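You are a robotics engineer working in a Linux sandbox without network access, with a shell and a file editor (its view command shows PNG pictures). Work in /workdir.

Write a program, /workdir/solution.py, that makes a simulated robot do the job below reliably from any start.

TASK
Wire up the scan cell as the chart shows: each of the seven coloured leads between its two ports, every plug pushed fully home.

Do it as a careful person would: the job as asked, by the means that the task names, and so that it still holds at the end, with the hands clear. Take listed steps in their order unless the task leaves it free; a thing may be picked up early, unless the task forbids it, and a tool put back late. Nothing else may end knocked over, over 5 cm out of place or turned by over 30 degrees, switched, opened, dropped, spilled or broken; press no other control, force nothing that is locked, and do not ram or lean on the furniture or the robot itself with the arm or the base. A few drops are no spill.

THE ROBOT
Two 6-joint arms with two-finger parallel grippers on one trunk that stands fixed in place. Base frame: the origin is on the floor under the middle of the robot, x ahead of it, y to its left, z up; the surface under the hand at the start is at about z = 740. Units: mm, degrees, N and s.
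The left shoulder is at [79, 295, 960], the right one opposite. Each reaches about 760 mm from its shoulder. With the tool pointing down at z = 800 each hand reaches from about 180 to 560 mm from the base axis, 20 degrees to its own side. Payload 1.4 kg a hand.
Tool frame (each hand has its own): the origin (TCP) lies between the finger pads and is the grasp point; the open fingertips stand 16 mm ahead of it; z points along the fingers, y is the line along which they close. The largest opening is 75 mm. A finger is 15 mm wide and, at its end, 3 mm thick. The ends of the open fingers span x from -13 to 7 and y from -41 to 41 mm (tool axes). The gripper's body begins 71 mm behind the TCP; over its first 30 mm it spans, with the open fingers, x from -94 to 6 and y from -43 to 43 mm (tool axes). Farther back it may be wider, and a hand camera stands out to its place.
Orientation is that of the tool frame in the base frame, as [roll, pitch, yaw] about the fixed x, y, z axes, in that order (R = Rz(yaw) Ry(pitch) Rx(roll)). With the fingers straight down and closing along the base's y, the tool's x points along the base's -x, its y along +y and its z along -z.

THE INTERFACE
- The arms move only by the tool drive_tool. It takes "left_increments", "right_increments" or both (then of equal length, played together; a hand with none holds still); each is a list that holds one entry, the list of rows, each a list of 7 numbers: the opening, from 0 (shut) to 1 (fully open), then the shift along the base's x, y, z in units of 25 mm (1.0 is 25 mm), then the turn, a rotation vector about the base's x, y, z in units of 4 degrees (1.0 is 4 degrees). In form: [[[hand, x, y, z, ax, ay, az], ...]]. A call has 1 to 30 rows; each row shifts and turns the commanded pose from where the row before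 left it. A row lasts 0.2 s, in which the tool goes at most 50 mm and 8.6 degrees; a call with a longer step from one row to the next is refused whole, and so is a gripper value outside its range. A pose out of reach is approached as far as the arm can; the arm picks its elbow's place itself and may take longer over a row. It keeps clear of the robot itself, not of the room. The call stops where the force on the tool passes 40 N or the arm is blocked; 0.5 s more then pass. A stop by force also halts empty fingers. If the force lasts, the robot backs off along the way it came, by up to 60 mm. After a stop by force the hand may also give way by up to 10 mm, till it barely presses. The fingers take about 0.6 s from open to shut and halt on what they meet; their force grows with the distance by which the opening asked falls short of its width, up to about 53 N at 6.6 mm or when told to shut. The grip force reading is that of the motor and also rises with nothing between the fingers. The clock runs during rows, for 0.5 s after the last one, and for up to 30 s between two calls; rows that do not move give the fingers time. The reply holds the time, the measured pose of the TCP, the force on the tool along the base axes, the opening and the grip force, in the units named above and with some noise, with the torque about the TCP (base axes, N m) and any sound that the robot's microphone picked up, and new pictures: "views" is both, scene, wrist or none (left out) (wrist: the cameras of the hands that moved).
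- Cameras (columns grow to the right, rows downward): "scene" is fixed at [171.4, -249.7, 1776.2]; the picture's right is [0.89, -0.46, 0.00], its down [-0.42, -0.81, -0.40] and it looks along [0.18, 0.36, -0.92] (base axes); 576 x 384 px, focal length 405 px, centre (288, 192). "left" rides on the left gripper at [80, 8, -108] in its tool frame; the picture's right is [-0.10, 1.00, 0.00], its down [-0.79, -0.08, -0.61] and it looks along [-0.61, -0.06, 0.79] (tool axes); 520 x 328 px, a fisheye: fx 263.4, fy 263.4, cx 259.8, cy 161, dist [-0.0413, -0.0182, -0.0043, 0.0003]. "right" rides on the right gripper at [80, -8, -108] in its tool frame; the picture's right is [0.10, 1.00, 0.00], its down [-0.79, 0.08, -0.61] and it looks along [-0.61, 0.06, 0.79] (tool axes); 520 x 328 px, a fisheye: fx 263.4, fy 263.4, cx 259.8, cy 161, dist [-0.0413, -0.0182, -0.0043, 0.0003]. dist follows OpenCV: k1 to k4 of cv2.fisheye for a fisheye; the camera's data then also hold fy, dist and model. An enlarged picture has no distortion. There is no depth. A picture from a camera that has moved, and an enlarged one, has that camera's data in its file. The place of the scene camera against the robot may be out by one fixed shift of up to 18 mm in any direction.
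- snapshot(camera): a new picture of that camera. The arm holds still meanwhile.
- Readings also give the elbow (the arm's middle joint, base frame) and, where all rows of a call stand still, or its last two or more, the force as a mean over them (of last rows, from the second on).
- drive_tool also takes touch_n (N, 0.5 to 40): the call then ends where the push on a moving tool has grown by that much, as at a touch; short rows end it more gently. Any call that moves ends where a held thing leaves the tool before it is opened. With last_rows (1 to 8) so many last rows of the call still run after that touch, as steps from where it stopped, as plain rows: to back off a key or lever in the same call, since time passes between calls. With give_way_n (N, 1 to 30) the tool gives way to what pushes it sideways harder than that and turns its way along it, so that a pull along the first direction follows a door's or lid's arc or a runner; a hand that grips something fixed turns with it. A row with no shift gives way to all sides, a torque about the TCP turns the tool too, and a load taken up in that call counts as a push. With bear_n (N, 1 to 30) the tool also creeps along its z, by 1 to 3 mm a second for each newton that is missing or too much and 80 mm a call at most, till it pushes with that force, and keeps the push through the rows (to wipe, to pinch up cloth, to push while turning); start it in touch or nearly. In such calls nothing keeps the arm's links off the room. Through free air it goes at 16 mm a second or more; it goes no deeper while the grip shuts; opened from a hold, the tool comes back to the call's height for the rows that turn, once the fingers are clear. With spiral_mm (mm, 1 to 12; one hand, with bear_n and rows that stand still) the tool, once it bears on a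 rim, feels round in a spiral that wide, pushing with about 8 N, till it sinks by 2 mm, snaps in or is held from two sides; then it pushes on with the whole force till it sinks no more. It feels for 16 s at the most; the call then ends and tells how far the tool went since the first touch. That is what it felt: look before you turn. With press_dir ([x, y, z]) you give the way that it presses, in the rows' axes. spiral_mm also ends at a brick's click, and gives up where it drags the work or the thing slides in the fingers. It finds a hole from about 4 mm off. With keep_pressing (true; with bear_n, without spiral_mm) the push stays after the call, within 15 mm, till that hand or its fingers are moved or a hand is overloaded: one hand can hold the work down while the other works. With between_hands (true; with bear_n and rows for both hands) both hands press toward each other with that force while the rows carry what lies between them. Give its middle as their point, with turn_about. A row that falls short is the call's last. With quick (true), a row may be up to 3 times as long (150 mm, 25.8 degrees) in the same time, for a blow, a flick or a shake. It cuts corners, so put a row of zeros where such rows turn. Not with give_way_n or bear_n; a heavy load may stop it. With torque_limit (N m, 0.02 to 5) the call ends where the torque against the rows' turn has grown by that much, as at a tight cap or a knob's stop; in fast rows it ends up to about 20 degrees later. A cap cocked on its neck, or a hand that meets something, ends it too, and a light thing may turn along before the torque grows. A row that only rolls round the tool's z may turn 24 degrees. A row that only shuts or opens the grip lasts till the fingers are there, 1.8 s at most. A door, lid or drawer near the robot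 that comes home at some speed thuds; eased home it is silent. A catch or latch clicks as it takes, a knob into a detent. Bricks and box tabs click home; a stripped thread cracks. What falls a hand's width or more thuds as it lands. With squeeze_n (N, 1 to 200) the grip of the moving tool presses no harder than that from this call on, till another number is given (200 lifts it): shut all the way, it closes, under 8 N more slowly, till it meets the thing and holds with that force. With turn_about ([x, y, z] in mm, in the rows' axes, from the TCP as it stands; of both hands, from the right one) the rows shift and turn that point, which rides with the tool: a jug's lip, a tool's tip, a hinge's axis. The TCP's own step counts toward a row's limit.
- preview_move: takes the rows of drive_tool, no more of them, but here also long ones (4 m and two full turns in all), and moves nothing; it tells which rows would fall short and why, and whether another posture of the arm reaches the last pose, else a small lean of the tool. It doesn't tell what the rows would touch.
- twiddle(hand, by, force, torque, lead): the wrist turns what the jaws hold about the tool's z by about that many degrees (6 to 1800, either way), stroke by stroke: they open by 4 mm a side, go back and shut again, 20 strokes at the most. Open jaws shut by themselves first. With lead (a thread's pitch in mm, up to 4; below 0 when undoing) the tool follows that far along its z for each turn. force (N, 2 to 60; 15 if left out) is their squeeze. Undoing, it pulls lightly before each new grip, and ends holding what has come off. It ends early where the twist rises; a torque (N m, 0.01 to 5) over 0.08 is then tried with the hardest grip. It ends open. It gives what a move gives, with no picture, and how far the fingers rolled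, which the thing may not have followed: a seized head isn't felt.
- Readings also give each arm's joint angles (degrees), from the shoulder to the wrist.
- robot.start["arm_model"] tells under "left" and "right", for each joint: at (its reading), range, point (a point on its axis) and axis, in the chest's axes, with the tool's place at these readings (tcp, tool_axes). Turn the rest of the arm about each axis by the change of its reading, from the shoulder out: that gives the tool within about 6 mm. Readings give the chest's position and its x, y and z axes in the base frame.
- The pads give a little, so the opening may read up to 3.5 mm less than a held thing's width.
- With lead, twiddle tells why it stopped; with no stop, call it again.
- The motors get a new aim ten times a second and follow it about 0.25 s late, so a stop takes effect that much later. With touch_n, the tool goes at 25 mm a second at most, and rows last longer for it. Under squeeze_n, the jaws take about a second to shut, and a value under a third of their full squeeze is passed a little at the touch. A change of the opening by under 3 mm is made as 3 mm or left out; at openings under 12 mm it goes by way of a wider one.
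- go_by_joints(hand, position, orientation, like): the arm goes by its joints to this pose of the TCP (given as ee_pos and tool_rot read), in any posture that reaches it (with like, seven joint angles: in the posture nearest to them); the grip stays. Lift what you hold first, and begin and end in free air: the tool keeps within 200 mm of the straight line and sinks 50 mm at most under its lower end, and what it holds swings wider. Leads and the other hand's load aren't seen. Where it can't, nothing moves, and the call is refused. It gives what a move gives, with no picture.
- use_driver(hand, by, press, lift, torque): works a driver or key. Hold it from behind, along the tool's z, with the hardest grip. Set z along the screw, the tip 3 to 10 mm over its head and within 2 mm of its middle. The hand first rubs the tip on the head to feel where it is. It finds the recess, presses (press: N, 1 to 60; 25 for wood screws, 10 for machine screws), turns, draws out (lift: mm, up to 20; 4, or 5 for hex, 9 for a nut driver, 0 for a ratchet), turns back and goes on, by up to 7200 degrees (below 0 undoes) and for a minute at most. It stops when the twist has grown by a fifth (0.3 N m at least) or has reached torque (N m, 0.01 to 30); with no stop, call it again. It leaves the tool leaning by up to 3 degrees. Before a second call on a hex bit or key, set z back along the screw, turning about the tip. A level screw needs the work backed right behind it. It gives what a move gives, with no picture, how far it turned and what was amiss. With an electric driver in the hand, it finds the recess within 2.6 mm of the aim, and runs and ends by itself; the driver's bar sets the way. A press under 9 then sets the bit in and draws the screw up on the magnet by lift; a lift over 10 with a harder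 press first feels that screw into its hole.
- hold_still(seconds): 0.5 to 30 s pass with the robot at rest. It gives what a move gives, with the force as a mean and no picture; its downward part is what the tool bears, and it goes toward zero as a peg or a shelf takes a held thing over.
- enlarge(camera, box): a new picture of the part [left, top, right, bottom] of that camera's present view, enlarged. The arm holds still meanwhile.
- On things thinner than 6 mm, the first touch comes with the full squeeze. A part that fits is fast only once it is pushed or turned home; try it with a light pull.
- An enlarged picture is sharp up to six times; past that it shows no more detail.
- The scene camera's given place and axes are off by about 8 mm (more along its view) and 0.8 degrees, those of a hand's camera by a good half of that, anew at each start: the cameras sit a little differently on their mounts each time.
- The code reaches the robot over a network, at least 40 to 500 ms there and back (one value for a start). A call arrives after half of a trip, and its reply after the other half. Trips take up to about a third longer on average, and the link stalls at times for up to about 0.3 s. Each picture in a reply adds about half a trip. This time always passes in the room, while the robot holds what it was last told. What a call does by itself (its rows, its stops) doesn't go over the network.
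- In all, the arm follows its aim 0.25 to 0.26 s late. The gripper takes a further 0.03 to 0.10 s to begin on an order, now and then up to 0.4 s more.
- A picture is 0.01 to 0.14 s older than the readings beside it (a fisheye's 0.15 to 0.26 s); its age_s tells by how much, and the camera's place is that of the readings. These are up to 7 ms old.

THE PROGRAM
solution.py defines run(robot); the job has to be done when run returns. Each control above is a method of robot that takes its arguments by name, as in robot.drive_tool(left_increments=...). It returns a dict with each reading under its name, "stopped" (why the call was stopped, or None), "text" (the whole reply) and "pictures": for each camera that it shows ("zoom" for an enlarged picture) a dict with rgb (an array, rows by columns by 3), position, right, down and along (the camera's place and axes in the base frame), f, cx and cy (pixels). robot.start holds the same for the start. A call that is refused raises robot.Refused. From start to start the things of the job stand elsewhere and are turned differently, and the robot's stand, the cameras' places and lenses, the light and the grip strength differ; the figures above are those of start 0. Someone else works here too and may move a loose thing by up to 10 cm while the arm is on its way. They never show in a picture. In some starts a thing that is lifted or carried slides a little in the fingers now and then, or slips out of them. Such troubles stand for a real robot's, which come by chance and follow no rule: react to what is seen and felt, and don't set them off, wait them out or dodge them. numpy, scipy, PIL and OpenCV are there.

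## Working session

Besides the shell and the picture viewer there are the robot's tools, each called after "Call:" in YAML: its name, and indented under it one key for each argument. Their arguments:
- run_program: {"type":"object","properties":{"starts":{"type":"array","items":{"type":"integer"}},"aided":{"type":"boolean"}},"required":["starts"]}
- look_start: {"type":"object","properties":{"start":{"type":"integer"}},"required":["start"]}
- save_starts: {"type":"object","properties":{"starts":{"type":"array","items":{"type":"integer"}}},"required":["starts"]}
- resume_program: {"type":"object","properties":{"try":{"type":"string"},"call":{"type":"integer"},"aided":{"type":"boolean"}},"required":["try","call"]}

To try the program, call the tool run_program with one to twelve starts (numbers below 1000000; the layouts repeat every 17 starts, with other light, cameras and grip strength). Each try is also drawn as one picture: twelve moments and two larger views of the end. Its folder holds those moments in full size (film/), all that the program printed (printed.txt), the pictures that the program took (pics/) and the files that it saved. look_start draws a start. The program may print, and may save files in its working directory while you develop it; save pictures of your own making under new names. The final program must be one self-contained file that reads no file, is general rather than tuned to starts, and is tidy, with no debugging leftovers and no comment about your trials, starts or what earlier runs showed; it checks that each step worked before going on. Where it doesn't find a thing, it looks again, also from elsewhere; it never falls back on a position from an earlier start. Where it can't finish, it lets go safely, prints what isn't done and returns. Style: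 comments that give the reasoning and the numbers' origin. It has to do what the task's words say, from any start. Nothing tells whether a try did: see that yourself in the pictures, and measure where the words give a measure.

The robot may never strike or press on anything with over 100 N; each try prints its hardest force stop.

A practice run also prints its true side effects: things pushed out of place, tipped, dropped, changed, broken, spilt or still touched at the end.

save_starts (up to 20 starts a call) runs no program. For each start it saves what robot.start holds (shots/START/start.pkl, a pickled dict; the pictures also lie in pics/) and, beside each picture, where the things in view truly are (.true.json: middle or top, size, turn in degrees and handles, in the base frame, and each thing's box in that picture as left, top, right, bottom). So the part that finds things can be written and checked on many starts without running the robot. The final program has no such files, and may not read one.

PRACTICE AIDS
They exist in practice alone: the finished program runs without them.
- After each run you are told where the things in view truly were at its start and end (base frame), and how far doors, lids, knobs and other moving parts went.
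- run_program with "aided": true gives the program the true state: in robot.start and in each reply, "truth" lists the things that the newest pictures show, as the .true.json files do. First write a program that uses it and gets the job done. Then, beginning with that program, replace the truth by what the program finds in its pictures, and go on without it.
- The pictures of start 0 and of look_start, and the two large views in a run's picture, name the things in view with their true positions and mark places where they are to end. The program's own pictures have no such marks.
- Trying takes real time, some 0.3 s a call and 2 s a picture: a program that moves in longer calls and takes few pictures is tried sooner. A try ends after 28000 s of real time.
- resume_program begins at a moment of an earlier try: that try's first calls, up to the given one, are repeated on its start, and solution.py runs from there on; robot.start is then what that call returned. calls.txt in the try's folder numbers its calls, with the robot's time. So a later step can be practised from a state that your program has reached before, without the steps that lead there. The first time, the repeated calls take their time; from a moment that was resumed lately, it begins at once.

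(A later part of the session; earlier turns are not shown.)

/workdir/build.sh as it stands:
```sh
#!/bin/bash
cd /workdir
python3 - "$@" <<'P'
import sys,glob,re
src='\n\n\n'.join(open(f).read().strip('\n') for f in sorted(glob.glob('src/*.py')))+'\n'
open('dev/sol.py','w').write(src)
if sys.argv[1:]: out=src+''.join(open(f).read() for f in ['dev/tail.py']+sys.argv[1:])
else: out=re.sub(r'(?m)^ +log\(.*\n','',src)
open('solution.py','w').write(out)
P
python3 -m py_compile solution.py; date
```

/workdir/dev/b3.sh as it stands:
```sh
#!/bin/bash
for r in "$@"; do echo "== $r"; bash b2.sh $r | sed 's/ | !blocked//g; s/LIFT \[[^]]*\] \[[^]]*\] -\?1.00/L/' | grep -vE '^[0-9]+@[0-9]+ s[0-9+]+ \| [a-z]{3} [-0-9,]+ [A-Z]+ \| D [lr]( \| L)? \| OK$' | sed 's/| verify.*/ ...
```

```bash
cd /workdir/dev; bash b3.sh 027_start{89,90,91,92,93,94,95,96,98,105,121,122} | sed 's/ | top \[[^]]*\] [0-9.]*\( | OK\)$/\1/' | grep -vE '^[0-9]+@[0-9]+ s[0-9+]+ \| [a-z]{3} [-0-9,]+ [A-Z]+ \| D [lr]( \| L)? \| OK$' | cut -c1-200
```

```text
== 027_start89
0@16 s0+14 | CLEAR ora -54,134,3  | to [-170 283 25]
1@35 s0+14 | CLEAR blu -144,188,12  | to [-150 18 -25] | hold 26 -24 8.19 0.19 0 14
9@215 s7+7 | red -57,-38,50 PSA | D r | hold 26 8 3.20 0.00 0 26 | OK
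10@241 s8+6 | ora -164,276,59 SCL | D l | L | top [0 0 -1] 14.80 | held 0.97 [-1 0 1 -0 5 0] 1.00 | OK
12@291 s10+4 | CLEAR gre -81,340,-20  | to [-90 389 -8]
14@335 s11+3 | blu -160,150,164 SCD | RELAY left 32 180 [-90 150 80] | inspect 0.33 [-8 -0 7 0 0 -28]
15@344 s11+3 | blu -152,149,-43 SCD | D l | inspect 0.44 [0 0 6 0 -0 -0] | OK
18@419 s14+0 | AGAIN yellow 14.80 [-3 -0 1] | AGAIN green 14.80 [-2 -0 2] | hold 32 -24 5.37 0.00 0 32 | AGAIN purple 14.80 [-1 1 -0]
19@474 s14+0 | AGAIN red 14.80 [-8 -5 6]
20@506 s14+0 | AGAIN blue 14.80 [-2 -1 1]
21@540 s14+0 | cpu 111.82
== 027_start90
0@16 s0+14 | CLEAR ora -68,43,-2  | to [-130 33 -6]
1@34 s0+14 | CLEAR gre -90,263,6  | to [-130 373 25]
4@98 s2+12 | yel -49,-217,-1 SCS | RELAY right 32 0 [-190 0 0]
6@141 s3+11 | yel -122,14,-105 LSS | D l | Traceback (most recent call last): | "solution.py", line 2132, in run | _run(_Rec(robot)) | "solution.py", line 2071, in run | "solution.py", line 2063, in w
== 027_start91
0@16 s0+14 | CLEAR gre -118,279,18  | to [-150 338 25]
9@214 s8+6 | red -83,-21,-41 SCP | D l | hold 26 28 9.22 0.00 0 14 | L | OK
10@245 s9+5 | red -190,-185,-52 PSA | D r | hold 32 8 3.77 0.00 0 32 | OK
11@269 s10+4 | ora -61,66,20 SCL | D l | hold 32 -24 3.50 0.63 0 32 | L | OK
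13@318 s12+2 | gre -163,345,37 LGO | D l | pick True 12.00 | L | OK
15@369 s14+0 | AGAIN red 14.80 [-6 -2 1]
16@401 s14+0 | cpu 81.88
== 027_start92
0@16 s0+14 | CLEAR ora -58,47,-10  | to [-110 17 -21]
1@33 s0+14 | CLEAR gre -60,184,1  | to [-130 354 25]
3@72 s1+13 | yel -140,-142,-56 LSS | D l | held 0.97 [5 -0 1 0 -3 -0] 1.00 | OK
4@94 s2+12 | CLEAR bla -86,-256,-7  | to [-110 -315 -23]
9@207 s6+8 | red -74,-37,-12 SCP | D r | hold 26 -24 8.00 0.00 0 14 | OK
10@235 s7+7 | red -66,3,14 PSA | D r | hold 26 28 8.00 0.00 0 14 | OK
15@357 s12+2 | blu -178,190,25 LSD | D l | hold 26 -24 8.26 0.26 0 14 | L | OK
17@408 s14+0 | AGAIN green 14.80 [-7 2 4] | AGAIN orange 14.80 [-0 2 5]
18@451 s14+0 | cpu 144.84
== 027_start93
0@18 s0+14 | CLEAR gre -141,291,25  | to [-90 361 25]
2@63 s1+13 | blu -142,136,1 SCD | D l | hold 32 32 6.67 3.00 0 32 | OK
5@134 s4+10 | CLEAR bla -59,-246,6  | to [-130 -446 -25]
8@196 s6+8 | ora -92,80,-26 SCL | D l | hold 32 24 11.90 9.03 0 32 | snag 0.69 0.14 | pick False 26.00
9@215 s6+8 | ora -88,80,-23 SCL | D l | hold 32 24 9.62 6.75 0 32 | TOW l 2.66 [-139 104 0] [-30 75 0]
10@230 s6+8 | ora -119,123,-34 SCL | D l | hold 26 28 8.61 0.61 0 14 | L | top [0 1 -2] 14.80 | held 1.23 [-9 0 0 -0 0 -0] 1.00 | ASIDE [0 45 0] 0.00
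12@290 s7+7 | ora -237,-114,-126 SLI | RELAY left 32 0 [-190 -130 0] | Traceback (most recent call last): | "solution.py", line 2132, in run | _run(_Rec(robot)) | "solution.py", line 2071, in run | "s
== 027_start94
0@16 s0+14 | CLEAR ora -103,79,21  | to [-90 -41 -8]
1@35 s0+14 | CLEAR gre -52,348,-3  | to [-90 458 25]
5@126 s3+11 | yel -138,81,-52 SCS | D l | !force on 41 N | OK
10@243 s8+6 | gre -89,459,28 LGO | D l | Traceback (most recent call last): | "solution.py", line 2132, in run | _run(_Rec(robot)) | "solution.py", line 2071, in run | "solution.py", line 2063, in wor
== 027_start95
0@16 s0+14 | CLEAR gre -60,343,13  | to [-90 412 25]
4@101 s3+11 | yel -100,46,-33 LSS | D l | hold 26 -24 14.81 6.81 0 14 | pick False 25.70
5@116 s3+11 | yel -77,31,-35 LSS | D l | hold 26 -24 16.12 3.71 0 14 | pick False 25.90
6@132 s3+11 | yel -46,17,-35 LSS | D l | hold 26 -24 26.30 2.79 0 14 | TOW l 5.87 [-131 62 0] [-90 30 0]
16@368 s12+2 | gre -64,425,39 LGO | D l | L | top [0 -0 -1] 14.60 | held 1.15 [12 -0 -4 0 -20 0] 1.00 | OK
18@417 s14+0 | cpu 96.34
== 027_start96
0@16 s0+14 | CLEAR gre -59,297,2  | to [-90 407 25]
3@76 s2+12 | yel -149,-108,18 LSS | RELAY right 32 0 [-150 -20 0]
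5@119 s3+11 | yel -198,-85,-57 SCS | D l | pick True 12.00 | OK
6@142 s4+10 | CLEAR red -61,-95,13  | to [-110 4 25]
11@259 s8+5 | Traceback (most recent call last): | "solution.py", line 2132, in run | _run(_Rec(robot)) | "solution.py", line 2071, in run | "solution.py", line 2058, in work | "solution.py", line 200
== 027_start98
0@16 s0+14 | CLEAR gre -121,302,29  | to [-70 392 25] | hold 32 16 3.44 1.37 0 32
5@131 s4+10 | CLEAR bla -117,-308,-15  | to [-170 -318 -22]
10@235 s8+6 | gre -124,369,61 LGO | D l | Traceback (most recent call last): | "solution.py", line 2132, in run | _run(_Rec(robot)) | "solution.py", line 2071, in run | "solution.py", line 2063, in wo
== 027_start105
0@16 s0+14 | CLEAR gre -112,293,1  | to [-130 372 21]
6@152 s5+9 | pur -244,-323,-93 RSU | RELAY right 10 0 [-190 -310 0] | Traceback (most recent call last): | "solution.py", line 2132, in run | _run(_Rec(robot)) | "solution.py", line 2071, in run | "so
== 027_start121
0@16 s0+14 | CLEAR gre -83,334,-19  | to [-90 384 -7]
3@79 s2+12 | CLEAR ora -63,44,15  | to [-70 14 8] | hold 26 -24 8.00 0.00 0 14
6@147 s4+10 | CLEAR bla -129,-275,-5  | to [-170 -315 -16]
17@402 s14+0 | cpu 79.22
== 027_start122
0@16 s0+14 | CLEAR gre -112,293,1  | to [-130 372 20]
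6@151 s5+9 | pur -246,-322,-92 RSU | D r | Traceback (most recent call last): | "solution.py", line 2132, in run | _run(_Rec(robot)) | "solution.py", line 2071, in run | "solution.py", line 2063, in w
```

```bash
cd /workdir; cp src/* old/src_v10/; bash build.sh dev/none.py; grep -n "max(.*\*\|min(.*\*" dev/sol.py | grep -E "(max|min)\(([a-z_]+, )?\*"
```

```text
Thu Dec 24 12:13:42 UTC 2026
1137:        return min(*gaps, plug_distance(points, map(home_pose, self.seated)))
```

Call:
run_program:
  starts: [102,103,107,110,111,114,115,116,123,130,139,156]

```text
start 102: the program ran to its end; ended at 954 s after 486 calls; force stops 0; side effects: none; picture: runs/028_start102/film.png
truly, at the start (base frame, mm): blue lead middle [329.0, 308.0, 743.0]; blue plug middle [461.0, 301.0, 746.0], turned -102.0 degrees; blue plug middle [453.0, 260.0, 746.0], turned -102.0 degrees; yellow lead middle [336.0, -82.0, 743.0]; yellow plug middle [454.0, -32.0, 746.0], turned -69.0 degrees; yellow plug middle [469.0, -71.0, 746.0], turned -69.0 degrees; green lead middle [384.0, 469.0, 743.0]; green plug middle [515.0, 445.0, 746.0], turned -110.0 degrees; green plug middle [500.0, 405.0, 746.0], turned -110.0 degrees; orange lead middle [348.0, 130.0, 743.0]; orange plug middle [479.0, 149.0, 746.0], turned -91.0 degrees; orange plug middle [478.0, 107.0, 746.0], turned -91.0 degrees; purple lead middle [264.0, -241.0, 742.0]; purple plug middle [394.0, -247.0, 746.0], turned -102.0 degrees; purple plug middle [385.0, -288.0, 746.0], turned -102.0 degrees; red lead middle [353.0, -3.0, 743.0]
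truly, at the end (base frame, mm): blue lead middle [429.0, 312.0, 753.0]; blue plug middle [545.0, 426.0, 772.0], turned -90.0 degrees; blue plug middle [545.0, 195.0, 772.0], turned -90.0 degrees; yellow lead middle [427.0, 269.0, 759.0]; yellow plug middle [545.0, 384.0, 772.0], turned -129.0 degrees; yellow plug middle [545.0, 155.0, 772.0], turned -90.0 degrees; green lead middle [421.0, 206.0, 756.0]; green plug middle [545.0, 290.0, 772.0], turned -90.0 degrees; green plug middle [545.0, 115.0, 772.0], turned -90.0 degrees; orange lead middle [421.0, -13.0, 755.0]; orange plug middle [545.0, 75.0, 772.0], turned -90.0 degrees; orange plug middle [545.0, -95.0, 772.0], turned -90.0 degrees; purple lead middle [427.0, -71.0, 754.0]; purple plug middle [542.0, 35.0, 772.0], turned -90.0 degrees; purple plug middle [542.0, -179.0, 772.0], turned -90.0 degrees; red lead middle [441.0, -154.0, 752.0]

start 103: the program ran to its end; ended at 1102 s after 511 calls; force stops 0; side effects: none; picture: runs/028_start103/film.png
truly, at the start (base frame, mm): blue lead middle [347.0, 294.0, 743.0]; blue plug middle [479.0, 283.0, 746.0], turned -104.0 degrees; blue plug middle [469.0, 242.0, 746.0], turned -104.0 degrees; yellow lead middle [330.0, -98.0, 744.0]; yellow plug middle [451.0, -41.0, 746.0], turned -73.0 degrees; yellow plug middle [460.0, -83.0, 746.0], turned -77.0 degrees; green lead middle [347.0, 397.0, 743.0]; green plug middle [479.0, 378.0, 746.0], turned -107.0 degrees; green plug middle [466.0, 338.0, 746.0], turned -107.0 degrees; orange lead middle [367.0, 136.0, 743.0]; orange plug middle [490.0, 185.0, 746.0], turned -77.0 degrees; orange plug middle [499.0, 144.0, 746.0], turned -77.0 degrees; purple lead middle [373.0, -283.0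, 743.0]; purple plug middle [500.0, -255.0, 746.0], turned -87.0 degrees; purple plug middle [502.0, -297.0, 746.0], turned -87.0 degrees; red lead middle [308.0, 55.0, 743.0]
truly, at the end (base frame, mm): blue lead middle [430.0, 310.0, 753.0]; blue plug middle [545.0, 426.0, 772.0], turned -90.0 degrees; blue plug middle [545.0, 195.0, 772.0], turned -90.0 degrees; yellow lead middle [428.0, 269.0, 755.0]; yellow plug middle [545.0, 384.0, 772.0], turned -90.0 degrees; yellow plug middle [545.0, 155.0, 772.0], turned -90.0 degrees; green lead middle [427.0, 190.0, 770.0]; green plug middle [545.0, 290.0, 772.0], turned 38.0 degrees; green plug middle [545.0, 115.0, 772.0], turned 8.0 degrees; orange lead middle [421.0, -14.0, 756.0]; orange plug middle [545.0, 75.0, 772.0], turned -90.0 degrees; orange plug middle [545.0, -95.0, 772.0], turned -90.0 degrees; purple lead middle [449.0, -70.0, 753.0]; purple plug middle [542.0, 35.0, 772.0], turned -90.0 degrees; purple plug middle [542.0, -179.0, 772.0], turned -90.0 degrees; red lead middle [452.0, -151.0, 762.0]

start 107: the program ran to its end; ended at 962 s after 478 calls; force stops 0; side effects: none; picture: runs/028_start107/film.png
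truly, at the start (base frame, mm): blue lead middle [345.0, 201.0, 743.0]; blue plug middle [477.0, 211.0, 746.0], turned -95.0 degrees; blue plug middle [474.0, 169.0, 746.0], turned -95.0 degrees; yellow lead middle [381.0, -147.0, 743.0]; yellow plug middle [512.0, -130.0, 746.0], turned -92.0 degrees; yellow plug middle [511.0, -172.0, 746.0], turned -92.0 degrees; green lead middle [342.0, 273.0, 743.0]; green plug middle [470.0, 309.0, 746.0], turned -84.0 degrees; green plug middle [474.0, 267.0, 746.0], turned -84.0 degrees; orange lead middle [363.0, 113.0, 743.0]; orange plug middle [494.0, 130.0, 746.0], turned -92.0 degrees; orange plug middle [493.0, 88.0, 746.0], turned -92.0 degrees; purple lead middle [371.0, -344.0, 743.0]; purple plug middle [500.0, -336.0, 746.0], turned -96.0 degrees; purple plug middle [496.0, -378.0, 746.0], turned -96.0 degrees; red lead middle [342.0, -23.0, 743.0]
truly, at the end (base frame, mm): blue lead middle [430.0, 260.0, 753.0]; blue plug middle [545.0, 376.0, 772.0], turned -90.0 degrees; blue plug middle [545.0, 145.0, 772.0], turned -90.0 degrees; yellow lead middle [523.0, 219.0, 768.0]; yellow plug middle [545.0, 105.0, 772.0], turned -90.0 degrees; yellow plug middle [545.0, 334.0, 772.0], turned -61.0 degrees; green lead middle [421.0, 150.0, 754.0]; green plug middle [545.0, 240.0, 772.0], turned -90.0 degrees; green plug middle [545.0, 65.0, 772.0], turned -90.0 degrees; orange lead middle [421.0, -64.0, 756.0]; orange plug middle [545.0, 25.0, 772.0], turned -90.0 degrees; orange plug middle [545.0, -145.0, 772.0], turned -90.0 degrees; purple lead middle [429.0, -120.0, 751.0]; purple plug middle [542.0, -15.0, 772.0], turned -90.0 degrees; purple plug middle [542.0, -229.0, 772.0], turned -90.0 degrees; red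 lead middle [451.0, -202.0, 761.0]

start 110: the program ran to its end; ended at 983 s after 544 calls; force stops 1, the hardest at 40 N; side effects: none; picture: runs/028_start110/film.png
truly, at the start (base frame, mm): blue lead middle [284.0, 209.0, 743.0]; blue plug middle [401.0, 270.0, 746.0], turned -72.0 degrees; blue plug middle [414.0, 230.0, 746.0], turned -72.0 degrees; yellow lead middle [370.0, -33.0, 743.0]; yellow plug middle [500.0, -6.0, 746.0], turned -88.0 degrees; yellow plug middle [502.0, -48.0, 746.0], turned -88.0 degrees; green lead middle [309.0, 312.0, 743.0]; green plug middle [418.0, 387.0, 746.0], turned -64.0 degrees; green plug middle [437.0, 349.0, 746.0], turned -64.0 degrees; orange lead middle [382.0, 212.0, 747.0]; orange plug middle [501.0, 157.0, 746.0], turned -125.0 degrees; orange plug middle [477.0, 122.0, 746.0], turned -125.0 degrees; purple lead middle [277.0, -322.0, 743.0]; purple plug middle [382.0, -245.0, 746.0], turned -63.0 degrees; purple plug middle [401.0, -283.0, 746.0], turned -63.0 degrees; red lead middle [357.0, 34.0, 743.0]
truly, at the end (base frame, mm): blue lead middle [429.0, 308.0, 753.0]; blue plug middle [545.0, 426.0, 772.0], turned -89.0 degrees; blue plug middle [544.0, 195.0, 772.0], turned -91.0 degrees; yellow lead middle [450.0, 266.0, 757.0]; yellow plug middle [545.0, 155.0, 772.0], turned -91.0 degrees; yellow plug middle [545.0, 384.0, 772.0], turned -90.0 degrees; green lead middle [421.0, 198.0, 756.0]; green plug middle [545.0, 290.0, 772.0], turned -90.0 degrees; green plug middle [545.0, 115.0, 772.0], turned -90.0 degrees; orange lead middle [441.0, -19.0, 764.0]; orange plug middle [545.0, -95.0, 772.0], turned 50.0 degrees; orange plug middle [545.0, 75.0, 772.0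], turned -90.0 degrees; purple lead middle [427.0, -65.0, 754.0]; purple plug middle [542.0, 35.0, 772.0], turned -90.0 degrees; purple plug middle [542.0, -179.0, 772.0], turned -90.0 degrees; red lead middle [441.0, -153.0, 752.0]

start 111: the program ran to its end; ended at 1273 s after 577 calls; force stops 0; side effects: none; picture: runs/028_start111/film.png
truly, at the start (base frame, mm): blue lead middle [331.0, 305.0, 743.0]; blue plug middle [446.0, 370.0, 746.0], turned -69.0 degrees; blue plug middle [461.0, 331.0, 746.0], turned -69.0 degrees; yellow lead middle [379.0, -94.0, 746.0]; yellow plug middle [486.0, -23.0, 746.0], turned -63.0 degrees; yellow plug middle [506.0, -60.0, 746.0], turned -63.0 degrees; green lead middle [377.0, 479.0, 743.0]; green plug middle [508.0, 493.0, 746.0], turned -93.0 degrees; green plug middle [506.0, 451.0, 746.0], turned -93.0 degrees; orange lead middle [326.0, 202.0, 744.0]; orange plug middle [442.0, 264.0, 746.0], turned -72.0 degrees; orange plug middle [457.0, 224.0, 746.0], turned -69.0 degrees; purple lead middle [313.0, -229.0, 743.0]; purple plug middle [440.0, -202.0, 746.0], turned -88.0 degrees; purple plug middle [442.0, -244.0, 746.0], turned -88.0 degrees; red lead middle [314.0, 213.0, 745.0]
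truly, at the end (base frame, mm): blue lead middle [430.0, 362.0, 754.0]; blue plug middle [545.0, 476.0, 772.0], turned -90.0 degrees; blue plug middle [545.0, 245.0, 772.0], turned -90.0 degrees; yellow lead middle [427.0, 323.0, 758.0]; yellow plug middle [545.0, 434.0, 772.0], turned -90.0 degrees; yellow plug middle [545.0, 205.0, 772.0], turned -90.0 degrees; green lead middle [421.0, 248.0, 756.0]; green plug middle [545.0, 340.0, 772.0], turned -90.0 degrees; green plug middle [545.0, 165.0, 772.0], turned -90.0 degrees; orange lead middle [435.0, 30.0, 764.0]; orange plug middle [545.0, 125.0, 772.0], turned 56.0 degrees; orange plug middle [545.0, -45.0, 772.0], turned -90.0 degrees; purple lead middle [432.0, -30.0, 754.0]; purple plug middle [543.0, 85.0, 772.0], turned -90.0 degrees; purple plug middle [542.0, -129.0, 772.0], turned -90.0 degrees; red lead middle [448.0, -81.0, 765.0]

start 114: the program ran to its end; ended at 849 s after 449 calls; force stops 1, the hardest at 40 N; side effects: none; picture: runs/028_start114/film.png
truly, at the start (base frame, mm): blue lead middle [300.0, 189.0, 743.0]; blue plug middle [431.0, 172.0, 746.0], turned -106.0 degrees; blue plug middle [419.0, 132.0, 746.0], turned -106.0 degrees; yellow lead middle [315.0, -116.0, 744.0]; yellow plug middle [436.0, -161.0, 746.0], turned -118.0 degrees; yellow plug middle [422.0, -197.0, 746.0], turned -122.0 degrees; green lead middle [368.0, 257.0, 743.0]; green plug middle [494.0, 299.0, 746.0], turned -81.0 degrees; green plug middle [501.0, 258.0, 746.0], turned -81.0 degrees; orange lead middle [304.0, 13.0, 743.0]; orange plug middle [418.0, 79.0, 746.0], turned -67.0 degrees; orange plug middle [434.0, 40.0, 746.0], turned -70.0 degrees; purple lead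 middle [307.0, -397.0, 743.0]; purple plug middle [437.0, -392.0, 746.0], turned -97.0 degrees; purple plug middle [432.0, -434.0, 746.0], turned -97.0 degrees; red lead middle [319.0, -53.0, 743.0]
truly, at the end (base frame, mm): blue lead middle [429.0, 212.0, 753.0]; blue plug middle [545.0, 326.0, 772.0], turned -90.0 degrees; blue plug middle [545.0, 95.0, 772.0], turned -90.0 degrees; yellow lead middle [428.0, 170.0, 755.0]; yellow plug middle [545.0, 284.0, 772.0], turned -90.0 degrees; yellow plug middle [545.0, 55.0, 772.0], turned -90.0 degrees; green lead middle [421.0, 104.0, 755.0]; green plug middle [545.0, 190.0, 772.0], turned -90.0 degrees; green plug middle [545.0, 15.0, 772.0], turned -90.0 degrees; orange lead middle [421.0, -114.0, 754.0]; orange plug middle [545.0, -25.0, 772.0], turned -90.0 degrees; orange plug middle [545.0, -195.0, 772.0], turned -90.0 degrees; purple lead middle [449.0, -169.0, 751.0]; purple plug middle [542.0, -65.0, 772.0], turned -90.0 degrees; purple plug middle [542.0, -279.0, 772.0], turned -90.0 degrees; red lead middle [463.0, -253.0, 760.0]

start 115: the program ran to its end; ended at 1222 s after 647 calls; force stops 0; side effects: none; picture: runs/028_start115/film.png
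truly, at the start (base frame, mm): blue lead middle [379.0, 333.0, 744.0]; blue plug middle [509.0, 298.0, 746.0], turned -117.0 degrees; blue plug middle [483.0, 253.0, 746.0], turned -113.0 degrees; yellow lead middle [328.0, -66.0, 743.0]; yellow plug middle [459.0, -47.0, 746.0], turned -91.0 degrees; yellow plug middle [458.0, -89.0, 746.0], turned -91.0 degrees; green lead middle [334.0, 313.0, 743.0]; green plug middle [438.0, 398.0, 747.0], turned -60.0 degrees; green plug middle [456.0, 361.0, 747.0], turned -59.0 degrees; orange lead middle [292.0, 131.0, 743.0]; orange plug middle [430.0, 148.0, 746.0], turned -84.0 degrees; orange plug middle [413.0, 113.0, 746.0], turned -82.0 degrees; purple lead middle [376.0, -279.0, 743.0]; purple plug middle [498.0, -321.0, 746.0], turned -118.0 degrees; purple plug middle [478.0, -358.0, 746.0], turned -118.0 degrees; red lead middle [348.0, 52.0, 743.0]
truly, at the end (base frame, mm): blue lead middle [430.0, 308.0, 753.0]; blue plug middle [545.0, 426.0, 772.0], turned -90.0 degrees; blue plug middle [545.0, 195.0, 772.0], turned -90.0 degrees; yellow lead middle [442.0, 267.0, 760.0]; yellow plug middle [545.0, 155.0, 772.0], turned -90.0 degrees; yellow plug middle [545.0, 383.0, 772.0], turned -89.0 degrees; green lead middle [429.0, 200.0, 765.0]; green plug middle [545.0, 290.0, 772.0], turned 90.0 degrees; green plug middle [545.0, 115.0, 772.0], turned -17.0 degrees; orange lead middle [421.0, -8.0, 753.0]; orange plug middle [545.0, 75.0, 772.0], turned -90.0 degrees; orange plug middle [545.0, -95.0, 772.0], turned -91.0 degrees; purple lead middle [426.0, -72.0, 754.0]; purple plug middle [542.0, 35.0, 772.0], turned -90.0 degrees; purple plug middle [542.0, -179.0, 772.0], turned -90.0 degrees; red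 lead middle [441.0, -152.0, 751.0]

start 116: the program ran to its end; ended at 1007 s after 506 calls; force stops 0; side effects: none; picture: runs/028_start116/film.png
truly, at the start (base frame, mm): blue lead middle [365.0, 224.0, 743.0]; blue plug middle [486.0, 170.0, 746.0], turned -123.0 degrees; blue plug middle [463.0, 135.0, 746.0], turned -123.0 degrees; yellow lead middle [275.0, -112.0, 743.0]; yellow plug middle [407.0, -116.0, 746.0], turned -101.0 degrees; yellow plug middle [399.0, -157.0, 746.0], turned -101.0 degrees; green lead middle [340.0, 312.0, 743.0]; green plug middle [469.0, 281.0, 746.0], turned -113.0 degrees; green plug middle [452.0, 242.0, 746.0], turned -113.0 degrees; orange lead middle [379.0, 20.0, 743.0]; orange plug middle [496.0, 82.0, 746.0], turned -71.0 degrees; orange plug middle [510.0, 42.0, 746.0], turned -71.0 degrees; purple lead middle [280.0, -312.0, 743.0]; purple plug middle [406.0, -341.0, 746.0], turned -112.0 degrees; purple plug middle [391.0, -380.0, 746.0], turned -112.0 degrees; red lead middle [382.0, -111.0, 743.0]
truly, at the end (base frame, mm): blue lead middle [429.0, 209.0, 756.0]; blue plug middle [545.0, 326.0, 772.0], turned -90.0 degrees; blue plug middle [544.0, 95.0, 772.0], turned -90.0 degrees; yellow lead middle [429.0, 179.0, 761.0]; yellow plug middle [545.0, 284.0, 772.0], turned -89.0 degrees; yellow plug middle [545.0, 55.0, 772.0], turned 84.0 degrees; green lead middle [421.0, 100.0, 756.0]; green plug middle [545.0, 190.0, 772.0], turned -90.0 degrees; green plug middle [545.0, 15.0, 772.0], turned -89.0 degrees; orange lead middle [421.0, -115.0, 755.0]; orange plug middle [545.0, -25.0, 772.0], turned -90.0 degrees; orange plug middle [545.0, -195.0, 772.0], turned -90.0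 degrees; purple lead middle [428.0, -171.0, 753.0]; purple plug middle [542.0, -65.0, 772.0], turned -90.0 degrees; purple plug middle [542.0, -279.0, 772.0], turned -90.0 degrees; red lead middle [441.0, -249.0, 755.0]

start 123: the program ran to its end; ended at 887 s after 493 calls; force stops 0; side effects: none; picture: runs/028_start123/film.png
truly, at the start (base frame, mm): blue lead middle [289.0, 269.0, 743.0]; blue plug middle [419.0, 301.0, 746.0], turned -79.0 degrees; blue plug middle [415.0, 283.0, 746.0], turned -78.0 degrees; yellow lead middle [327.0, -46.0, 743.0]; yellow plug middle [455.0, -11.0, 746.0], turned -84.0 degrees; yellow plug middle [459.0, -52.0, 746.0], turned -84.0 degrees; green lead middle [349.0, 461.0, 743.0]; green plug middle [479.0, 434.0, 746.0], turned -111.0 degrees; green plug middle [464.0, 395.0, 746.0], turned -111.0 degrees; orange lead middle [376.0, 212.0, 743.0]; orange plug middle [506.0, 229.0, 746.0], turned -87.0 degrees; orange plug middle [507.0, 188.0, 746.0], turned -93.0 degrees; purple lead middle [344.0, -287.0, 743.0]; purple plug middle [474.0, -284.0, 746.0], turned -98.0 degrees; purple plug middle [468.0, -325.0, 746.0], turned -98.0 degrees; red lead middle [363.0, 92.0, 743.0]
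truly, at the end (base frame, mm): blue lead middle [430.0, 312.0, 753.0]; blue plug middle [544.0, 426.0, 772.0], turned -89.0 degrees; blue plug middle [544.0, 195.0, 772.0], turned -90.0 degrees; yellow lead middle [447.0, 268.0, 756.0]; yellow plug middle [545.0, 155.0, 772.0], turned -90.0 degrees; yellow plug middle [545.0, 384.0, 772.0], turned -89.0 degrees; green lead middle [421.0, 206.0, 756.0]; green plug middle [545.0, 290.0, 772.0], turned -90.0 degrees; green plug middle [545.0, 115.0, 771.0], turned -90.0 degrees; orange lead middle [423.0, 0.0, 765.0]; orange plug middle [545.0, 75.0, 772.0], turned -90.0 degrees; orange plug middle [545.0, -95.0, 772.0], turned 90.0 degrees; purple lead middle [450.0, -69.0, 754.0]; purple plug middle [542.0, 35.0, 772.0], turned -90.0 degrees; purple plug middle [542.0, -179.0, 772.0], turned -90.0 degrees; red lead middle [467.0, -155.0, 763.0]

start 130: the program ran to its end; ended at 975 s after 522 calls; force stops 0; side effects: none; picture: runs/028_start130/film.png
truly, at the start (base frame, mm): blue lead middle [363.0, 45.0, 745.0]; blue plug middle [469.0, 121.0, 746.0], turned -67.0 degrees; blue plug middle [490.0, 84.0, 747.0], turned -64.0 degrees; yellow lead middle [291.0, -219.0, 743.0]; yellow plug middle [411.0, -162.0, 746.0], turned -74.0 degrees; yellow plug middle [423.0, -202.0, 746.0], turned -74.0 degrees; green lead middle [371.0, 216.0, 743.0]; green plug middle [501.0, 242.0, 746.0], turned -88.0 degrees; green plug middle [503.0, 200.0, 746.0], turned -88.0 degrees; orange lead middle [365.0, 46.0, 744.0]; orange plug middle [491.0, 8.0, 746.0], turned -114.0 degrees; orange plug middle [474.0, -30.0, 746.0], turned -115.0 degrees; purple lead middle [331.0, -330.0, 744.0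]; purple plug middle [445.0, -391.0, 746.0], turned -128.0 degrees; purple plug middle [419.0, -425.0, 746.0], turned -127.0 degrees; red lead middle [392.0, -130.0, 743.0]
truly, at the end (base frame, mm): blue lead middle [430.0, 153.0, 759.0]; blue plug middle [544.0, 275.0, 772.0], turned -88.0 degrees; blue plug middle [544.0, 45.0, 772.0], turned -90.0 degrees; yellow lead middle [432.0, 120.0, 753.0]; yellow plug middle [545.0, 234.0, 772.0], turned -90.0 degrees; yellow plug middle [545.0, 5.0, 772.0], turned -90.0 degrees; green lead middle [421.0, 49.0, 755.0]; green plug middle [545.0, 140.0, 772.0], turned -90.0 degrees; green plug middle [545.0, -35.0, 772.0], turned -90.0 degrees; orange lead middle [422.0, -153.0, 754.0]; orange plug middle [545.0, -75.0, 772.0], turned -90.0 degrees; orange plug middle [545.0, -245.0, 772.0], turned -90.0 degrees; purple lead middle [427.0, -220.0, 753.0]; purple plug middle [542.0, -115.0, 772.0], turned -90.0 degrees; purple plug middle [542.0, -329.0, 772.0], turned -90.0 degrees; red lead middle [449.0, -290.0, 754.0]

start 139: the program ran to its end; ended at 1265 s after 664 calls; force stops 2, the hardest at 44 N; side effects: none; picture: runs/028_start139/film.png
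truly, at the start (base frame, mm): blue lead middle [374.0, 143.0, 743.0]; blue plug middle [471.0, 233.0, 746.0], turned -56.0 degrees; blue plug middle [494.0, 198.0, 746.0], turned -57.0 degrees; yellow lead middle [356.0, -42.0, 743.0]; yellow plug middle [478.0, -101.0, 746.0], turned -126.0 degrees; yellow plug middle [449.0, -132.0, 746.0], turned -119.0 degrees; green lead middle [317.0, 315.0, 743.0]; green plug middle [448.0, 338.0, 746.0], turned -89.0 degrees; green plug middle [449.0, 296.0, 746.0], turned -89.0 degrees; orange lead middle [301.0, 84.0, 744.0]; orange plug middle [428.0, 111.0, 747.0], turned -88.0 degrees; orange plug middle [434.0, 69.0, 746.0], turned -88.0 degrees; purple lead middle [294.0, -296.0, 743.0]; purple plug middle [424.0, -333.0, 746.0], turned -110.0 degrees; purple plug middle [397.0, -363.0, 746.0], turned -108.0 degrees; red lead middle [342.0, -17.0, 745.0]
truly, at the end (base frame, mm): blue lead middle [430.0, 260.0, 753.0]; blue plug middle [545.0, 376.0, 772.0], turned -90.0 degrees; blue plug middle [544.0, 145.0, 772.0], turned -90.0 degrees; yellow lead middle [434.0, 222.0, 760.0]; yellow plug middle [545.0, 105.0, 772.0], turned -91.0 degrees; yellow plug middle [545.0, 334.0, 772.0], turned 90.0 degrees; green lead middle [422.0, 147.0, 753.0]; green plug middle [545.0, 240.0, 771.0], turned -90.0 degrees; green plug middle [545.0, 65.0, 772.0], turned -90.0 degrees; orange lead middle [421.0, -63.0, 755.0]; orange plug middle [545.0, 25.0, 772.0], turned -90.0 degrees; orange plug middle [545.0, -145.0, 772.0], turned -90.0 degrees; purple lead middle [429.0, -122.0, 756.0]; purple plug middle [542.0, -15.0, 772.0], turned -90.0 degrees; purple plug middle [542.0, -229.0, 772.0], turned -90.0 degrees;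 red lead middle [455.0, -187.0, 759.0]

start 156: the program ran to its end; ended at 914 s after 489 calls; force stops 3, the hardest at 43 N; side effects: none; picture: runs/028_start156/film.png
truly, at the start (base frame, mm): blue lead middle [374.0, 143.0, 743.0]; blue plug middle [471.0, 233.0, 746.0], turned -56.0 degrees; blue plug middle [494.0, 198.0, 746.0], turned -57.0 degrees; yellow lead middle [356.0, -42.0, 743.0]; yellow plug middle [478.0, -101.0, 746.0], turned -126.0 degrees; yellow plug middle [449.0, -132.0, 746.0], turned -119.0 degrees; green lead middle [317.0, 315.0, 743.0]; green plug middle [448.0, 338.0, 746.0], turned -89.0 degrees; green plug middle [449.0, 296.0, 746.0], turned -89.0 degrees; orange lead middle [301.0, 84.0, 744.0]; orange plug middle [428.0, 111.0, 747.0], turned -88.0 degrees; orange plug middle [434.0, 69.0, 746.0], turned -88.0 degrees; purple lead middle [294.0, -296.0, 743.0]; purple plug middle [424.0, -333.0, 746.0], turned -110.0 degrees; purple plug middle [397.0, -363.0, 746.0], turned -108.0 degrees; red lead middle [342.0, -17.0, 745.0]
truly, at the end (base frame, mm): blue lead middle [429.0, 260.0, 753.0]; blue plug middle [545.0, 376.0, 772.0], turned -90.0 degrees; blue plug middle [545.0, 145.0, 772.0], turned -90.0 degrees; yellow lead middle [532.0, 192.0, 802.0]; yellow plug middle [543.0, 105.0, 772.0], turned -90.0 degrees; yellow plug middle [542.0, 334.0, 772.0], turned -90.0 degrees; green lead middle [422.0, 148.0, 752.0]; green plug middle [545.0, 240.0, 771.0], turned -90.0 degrees; green plug middle [545.0, 65.0, 772.0], turned -90.0 degrees; orange lead middle [421.0, -62.0, 755.0]; orange plug middle [545.0, 25.0, 772.0], turned -90.0 degrees; orange plug middle [545.0, -145.0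, 772.0], turned -90.0 degrees; purple lead middle [440.0, -161.0, 760.0]; purple plug middle [542.0, -15.0, 772.0], turned -90.0 degrees; purple plug middle [541.0, -231.0, 772.0], turned -86.0 degrees; red lead middle [688.0, 240.0, 787.0]
Not done: no red plug in SCAN CONTROLLER POWER
Not done: no red plug in POWER SUPPLY A
```

```bash
cd /workdir/dev; cat > b4.sh <<'P'
#!/bin/bash
bash b3.sh "$@" | sed -E 's/ \| top \[-?[0-4] -?[0-4] -?[0-5]\] [0-9.]*//; s/ \| hold [^|]*\| / | /' | grep -vE '^[0-9]+@[0-9]+ s[0-9+]+ \| [a-z]{3} [-0-9,]+ [A-Z]+ \| D [lr]( \| L)? \| OK$' | grep -vE 'CLEAR[^|]*\| to \[[^]]*\]( \| hold[^|]*)?$' | cut -c1-220
P
bash b2.sh 028_start156 | cut -c1-330; bash b4.sh 028_start{139,115,111,110,103}
```

```text
0@16 s0+14 | CLEAR gre -112,293,1  | to [-130 372 20]
1@36 s0+14 | blu -88,187,34 LSD | D l | OK
2@58 s1+13 | blu -77,170,-26 SCD | D l | OK
3@80 s2+12 | yel -82,-145,-36 SCS | D l | OK
4@104 s3+11 | yel -148,-146,-61 LSS | D l | !blocked | OK
5@126 s4+10 | pur -132,-378,-19 SCS | D r | OK
6@152 s5+9 | pur -247,-336,-90 RSU | D r | inspect 0.46 [-1 -3 10 -67 8 8] | held 1.16 [0 0 -3 0 -13 1] 1.00 | !blocked | OK
7@175 s6+8 | bla -106,-258,-47 PSB | D r | hold 26 28 10.06 0.00 0 14 | pick False 26.60
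8@194 s6+8 | bla -85,-211,-18 RSP | D r | LIFT [-187 -184 2] [-130 -426] 1.00 | top [1 0 -6] 15.00 | !pop | !blocked | OK
9@222 s6+8 | bla -181,-420,-46 PSB | D r | OK
10@245 s7+7 | pur -182,-245,91 SCS | D r | OK
11@268 s8+6 | red -65,-4,-32 SCP | RELAY left 32 0 [-190 -110 0] | hold 26 28 8.00 0.00 0 14
12@291 s8+6 | red -196,-115,-51 SCP | D r | LIFT [-192 38 2] [-130 -230] 1.00 | top [7 8 -15] 15.00 | top [5 4 -12] 15.00 | top [4 8 -11] 15.00 | !force on 43 N | ASIDE [15 -90 0] 0.00 | !force on 42 N | !thud
13@314 s8+4
14@324 s8+4
15@330 s8+4 | ora -113,39,5 SLI | D r | !blocked | OK
16@353 s9+3
17@363 s9+3
18@369 s9+3 | ora -149,36,62 SCL | D l | OK
19@391 s10+2
20@401 s10+2
21@407 s10+2 | gre -111,250,0 SCG | D l | LIFT [-239 249 2] [-130 200] -1.00 | top [-0 0 -2] 14.70 | OK
22@434 s11+1
23@444 s11+1
24@450 s11+1 | gre -122,142,28 LGO | D l | !blocked | !force on 40 N | OK
25@473 s12+0
26@483 s12+0
27@489 s12+0 | cpu 127.86
== 028_start139
4@104 s3+11 | yel -149,-145,-61 LSS | D l | !force on 40 N | OK
6@149 s5+9 | pur -247,-321,-94 RSU | RELAY right 10 0 [-190 -310 0]
9@223 s7+7 | bla -190,-354,98 RSP | D r | held 1.04 [-2 0 -2 -0 -19 2] 1.00 | MISSED | MISSED | MISSED | MISSED | ASIDE [30 -45 0] 0.00
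10@276 s7+7 | bla -75,-352,10 RSP | D r | pick True 11.90 | OK
11@301 s8+6 | red -67,-6,-33 SCP | RELAY left 32 0 [-190 -110 0] | !thud
12@324 s8+6 | red -194,-104,-36 PSA | D r | SQUARED 26.74 15.10 | L | top [7 11 -10] 14.80 | top [6 7 -12] 14.80 | top [5 3 -11] 14.80 | !force on 44 N | ASIDE [30 45 0] 0.00
13@354 s8+6 | red -190,-76,12 PSA | D r | SQUARED 23.66 15.50 | L | top [5 5 -7] 14.80 | top [3 5 -5] 14.80 | !pop thud | OK
14@386 s8+6 | red -156,-342,137 SCP | RELAY right 32 180 [-90 -350 80]
16@428 s9+5 | RESTART | yel -15,60,0 SCS | D l | !pop | L | OK
22@588 s14+0 | AGAIN orange 14.80 [0 -3 5] | AGAIN purple 15.10 [0 2 4] | AGAIN purple 15.10 [-2 0 8]
23@644 s14+0 | cpu 126.00
== 028_start115
2@62 s1+13 | blu -213,215,72 LSD | D l | pick False 25.80
3@81 s1+13 | blu -203,233,67 LSD | D l | snag 0.65 0.24 | pick False 25.80
4@101 s1+13 | blu -213,200,68 LSD | D l | TOW l 2.00 [-232 146 0] [30 -105 0]
14@315 s9+5 | pur -204,-116,-63 RSU | RELAY left 32 0 [-190 -110 0] | pick False 32.00
15@330 s9+5 | pur -201,-118,-65 RSU | RELAY left 32 0 [-110 -220 0] | pick False 31.60
16@344 s9+5 | pur -197,-114,-66 RSU | RELAY left 32 0 [-110 -220 0] | TOW l 2.70 [-218 -60 0] [15 75 0]
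17@360 s9+5 | pur -186,-44,-69 RSU | RELAY left 32 0 [-190 -30 0]
18@380 s9+5 | RESTART | pur -15,-60,0 SCS | D l | !pop | L | OK
22@479 s12+2 | gre -197,292,59 LGO | D l | L | held 0.91 [-17 -0 0 0 -3 -0] 1.00 | ASIDE [45 -45 0] 0.00
24@538 s13+1 | gre -190,38,-89 SCG | D l | pick True 11.90 | OK
25@561 s14+0 | AGAIN red 14.60 [-3 0 1]
26@594 s14+0 | AGAIN orange 15.00 [-4 0 3]
27@627 s14+0 | cpu 150.98
== 028_start111
6@146 s4+10 | pur -117,-348,2 SCS | RELAY right 32 0 [-110 -180 0]
13@303 s10+4 | red -147,-58,-31 PSA | RELAY left 32 0 [-190 -80 0] | hold 26 -24 8.20 0.20 0 14
15@350 s11+3 | red -24,-68,10 SCP | TOW l 10.51 [-59 -74 0] [-60 -75 0] | !pop
17@390 s11+3 | red -31,-77,30 SCP | TOW l 1.47 [-67 -98 0] [-45 -60 0]
19@427 s12+2 | ora -120,-9,87 SLI | D r | L | !pop | OK
20@456 s12+2 | red -94,-118,14 SCP | D l | pick False 31.90
22@494 s13+1 | ora -164,-98,17 SCL | D l | pick True 12.20 | OK
23@516 s14+0 | AGAIN orange 11.80 [-4 0 1] | AGAIN red 14.80 [-2 -0 0]
24@558 s14+0 | cpu 126.82
== 028_start110
2@61 s1+13 | blu -141,135,3 SCD | D l | pick True 15.50 | held 0.65 [6 -0 3 -0 4 -0] 0.86 | MISSED | held 0.94 [2 -1 2 0 -15 -2] 0.85 | MISSED | held 1.02 [6 0 -6 -0 3 0] 1.00 | ASIDE [45 45 0] 0.00
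3@101 s1+13 | blu -75,148,-2 SCD | D l | !force on 40 N | MISSED | OK
8@224 s5+9 | red -146,-218,45 SCP | D r | held 1.03 [-1 -0 1 -0 5 -0] 1.00 | OK
10@273 s7+7 | ora -129,-138,-56 SLI | D r | pick True 11.80 | OK
13@353 s10+4 | pur -174,-340,26 SCS | D r | !thud left the
16@413 s12+2 | bla -230,-435,-53 PSB | D r | inspect 0.49 [-0 -3 6 0 0 0] | L | OK
18@459 s14+0 | AGAIN green 14.70 [-2 -0 0] | AGAIN orange 14.90 [-2 -2 7] | AGAIN red 15.00 [-1 2 8] | AGAIN red 14.70 [-1 -0 -0]
19@524 s14+0 | cpu 96.73
== 028_start103
6@144 s3+11 | yel -150,194,61 LSS | D l | pick False 32.50
14@305 s9+5 | red -129,14,34 PSA | D r | held 0.98 [6 0 0 -0 -0 0] 1.00 | OK
17@373 s12+2 | gre -94,244,-17 SCG | D l | L | ASIDE [-45 -30 0] 0.00
18@404 s12+2 | gre -141,-12,-52 SCG | D l | pick True 12.20 | L | OK
19@434 s13+1 | gre -142,146,66 LGO | D l | pick True 12.00 | OK
20@457 s14+0 | AGAIN orange 14.80 [-8 3 7]
21@491 s14+0 | cpu 91.72
```

```bash
cd /workdir/dev; cat top.py | head -40; python3 top.py 2 0.75 028_start156:3,4,5,11,12,13
```

```text
# top.py cols scale run[:k,k,..] ... : top-down picture of surveys (k = index of the survey; a-b ranges)
from show import *
def ortho(P,note,s=0.5):
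    xs=np.arange(30,-370,-1/s); ys=np.arange(480,-560,-1/s); pts=grid(xs,ys,4).reshape(len(xs),len(ys),3)
    out=np.zeros((len(xs),len(ys),3),np.uint8); best=np.full(out.shape[:2],1e9)
    for n in note['views']:
        v=view(P[n]); px=v.pixels(pts); d=np.where(sample(v.free,px)>0,norm(pts-v.camera[:3,3],axis=2),2e9)
        im=np.uint8(255*np.clip(sample(v.rgb,px)/np.percentile(v.grey,90)*.9,0,1)**.7)[...,::-1]; m=d<best; out[m]=im[m]; best[m]=d[m]
    for p in note['loose']:
        a,b=[(int((480-q[1])*s),int((30-q[0])*s)) for q in apply(p[1],[(0,0,0),(32,0,0)])]; cv2.line(out,a,b,(255,0,255),1,cv2.LINE_AA)
    for port,y in PORT_Y.items():
        c=dict(blue=(255,80,0),yellow=(0,230,230),green=(0,180,0),orange=(0,128,255),purple=(200,0,160),red=(0,0,255),black=(0,0,0))[PORT_COLOUR[port]]
        cv2.circle(out,(int((480-y)*s),6),5,(255,255,255),-1); cv2.circle(out,(int((480-y)*s),6),4,c,-1 if port in note['seated'] else 2)
    return out
if __name__=='__main__':
    ims=[];names=[]
    for a in sys.argv[3:]:
        run,_,ks=a.partition(':'); L=load(run); P=pictures(L); notes=[r for r in L if r[0]=='note' and 'views' in r[2]]
        ks=[j for k in (ks or '0').split(',') for j in ([len(notes)-1] if k=='e' else range(int(k.split('-')[0]),int(k.split('-')[-1])+1))]
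        for k in ks:
            if k<len(notes): ims.append(ortho(P,notes[k][2],float(sys.argv[2]))); names.append('%s:%d@%d'%(run[9:],k,notes[k][1]))
    for im,n in zip(ims,names): cv2.putText(im,n,(2,im.shape[0]-4),0,.45,(255,0,255),1); im[-1]=255; im[:,-1]=255
    mont(ims,int(sys.argv[1]),'/workdir/tmp/a.png',1,['']*len(ims))
```

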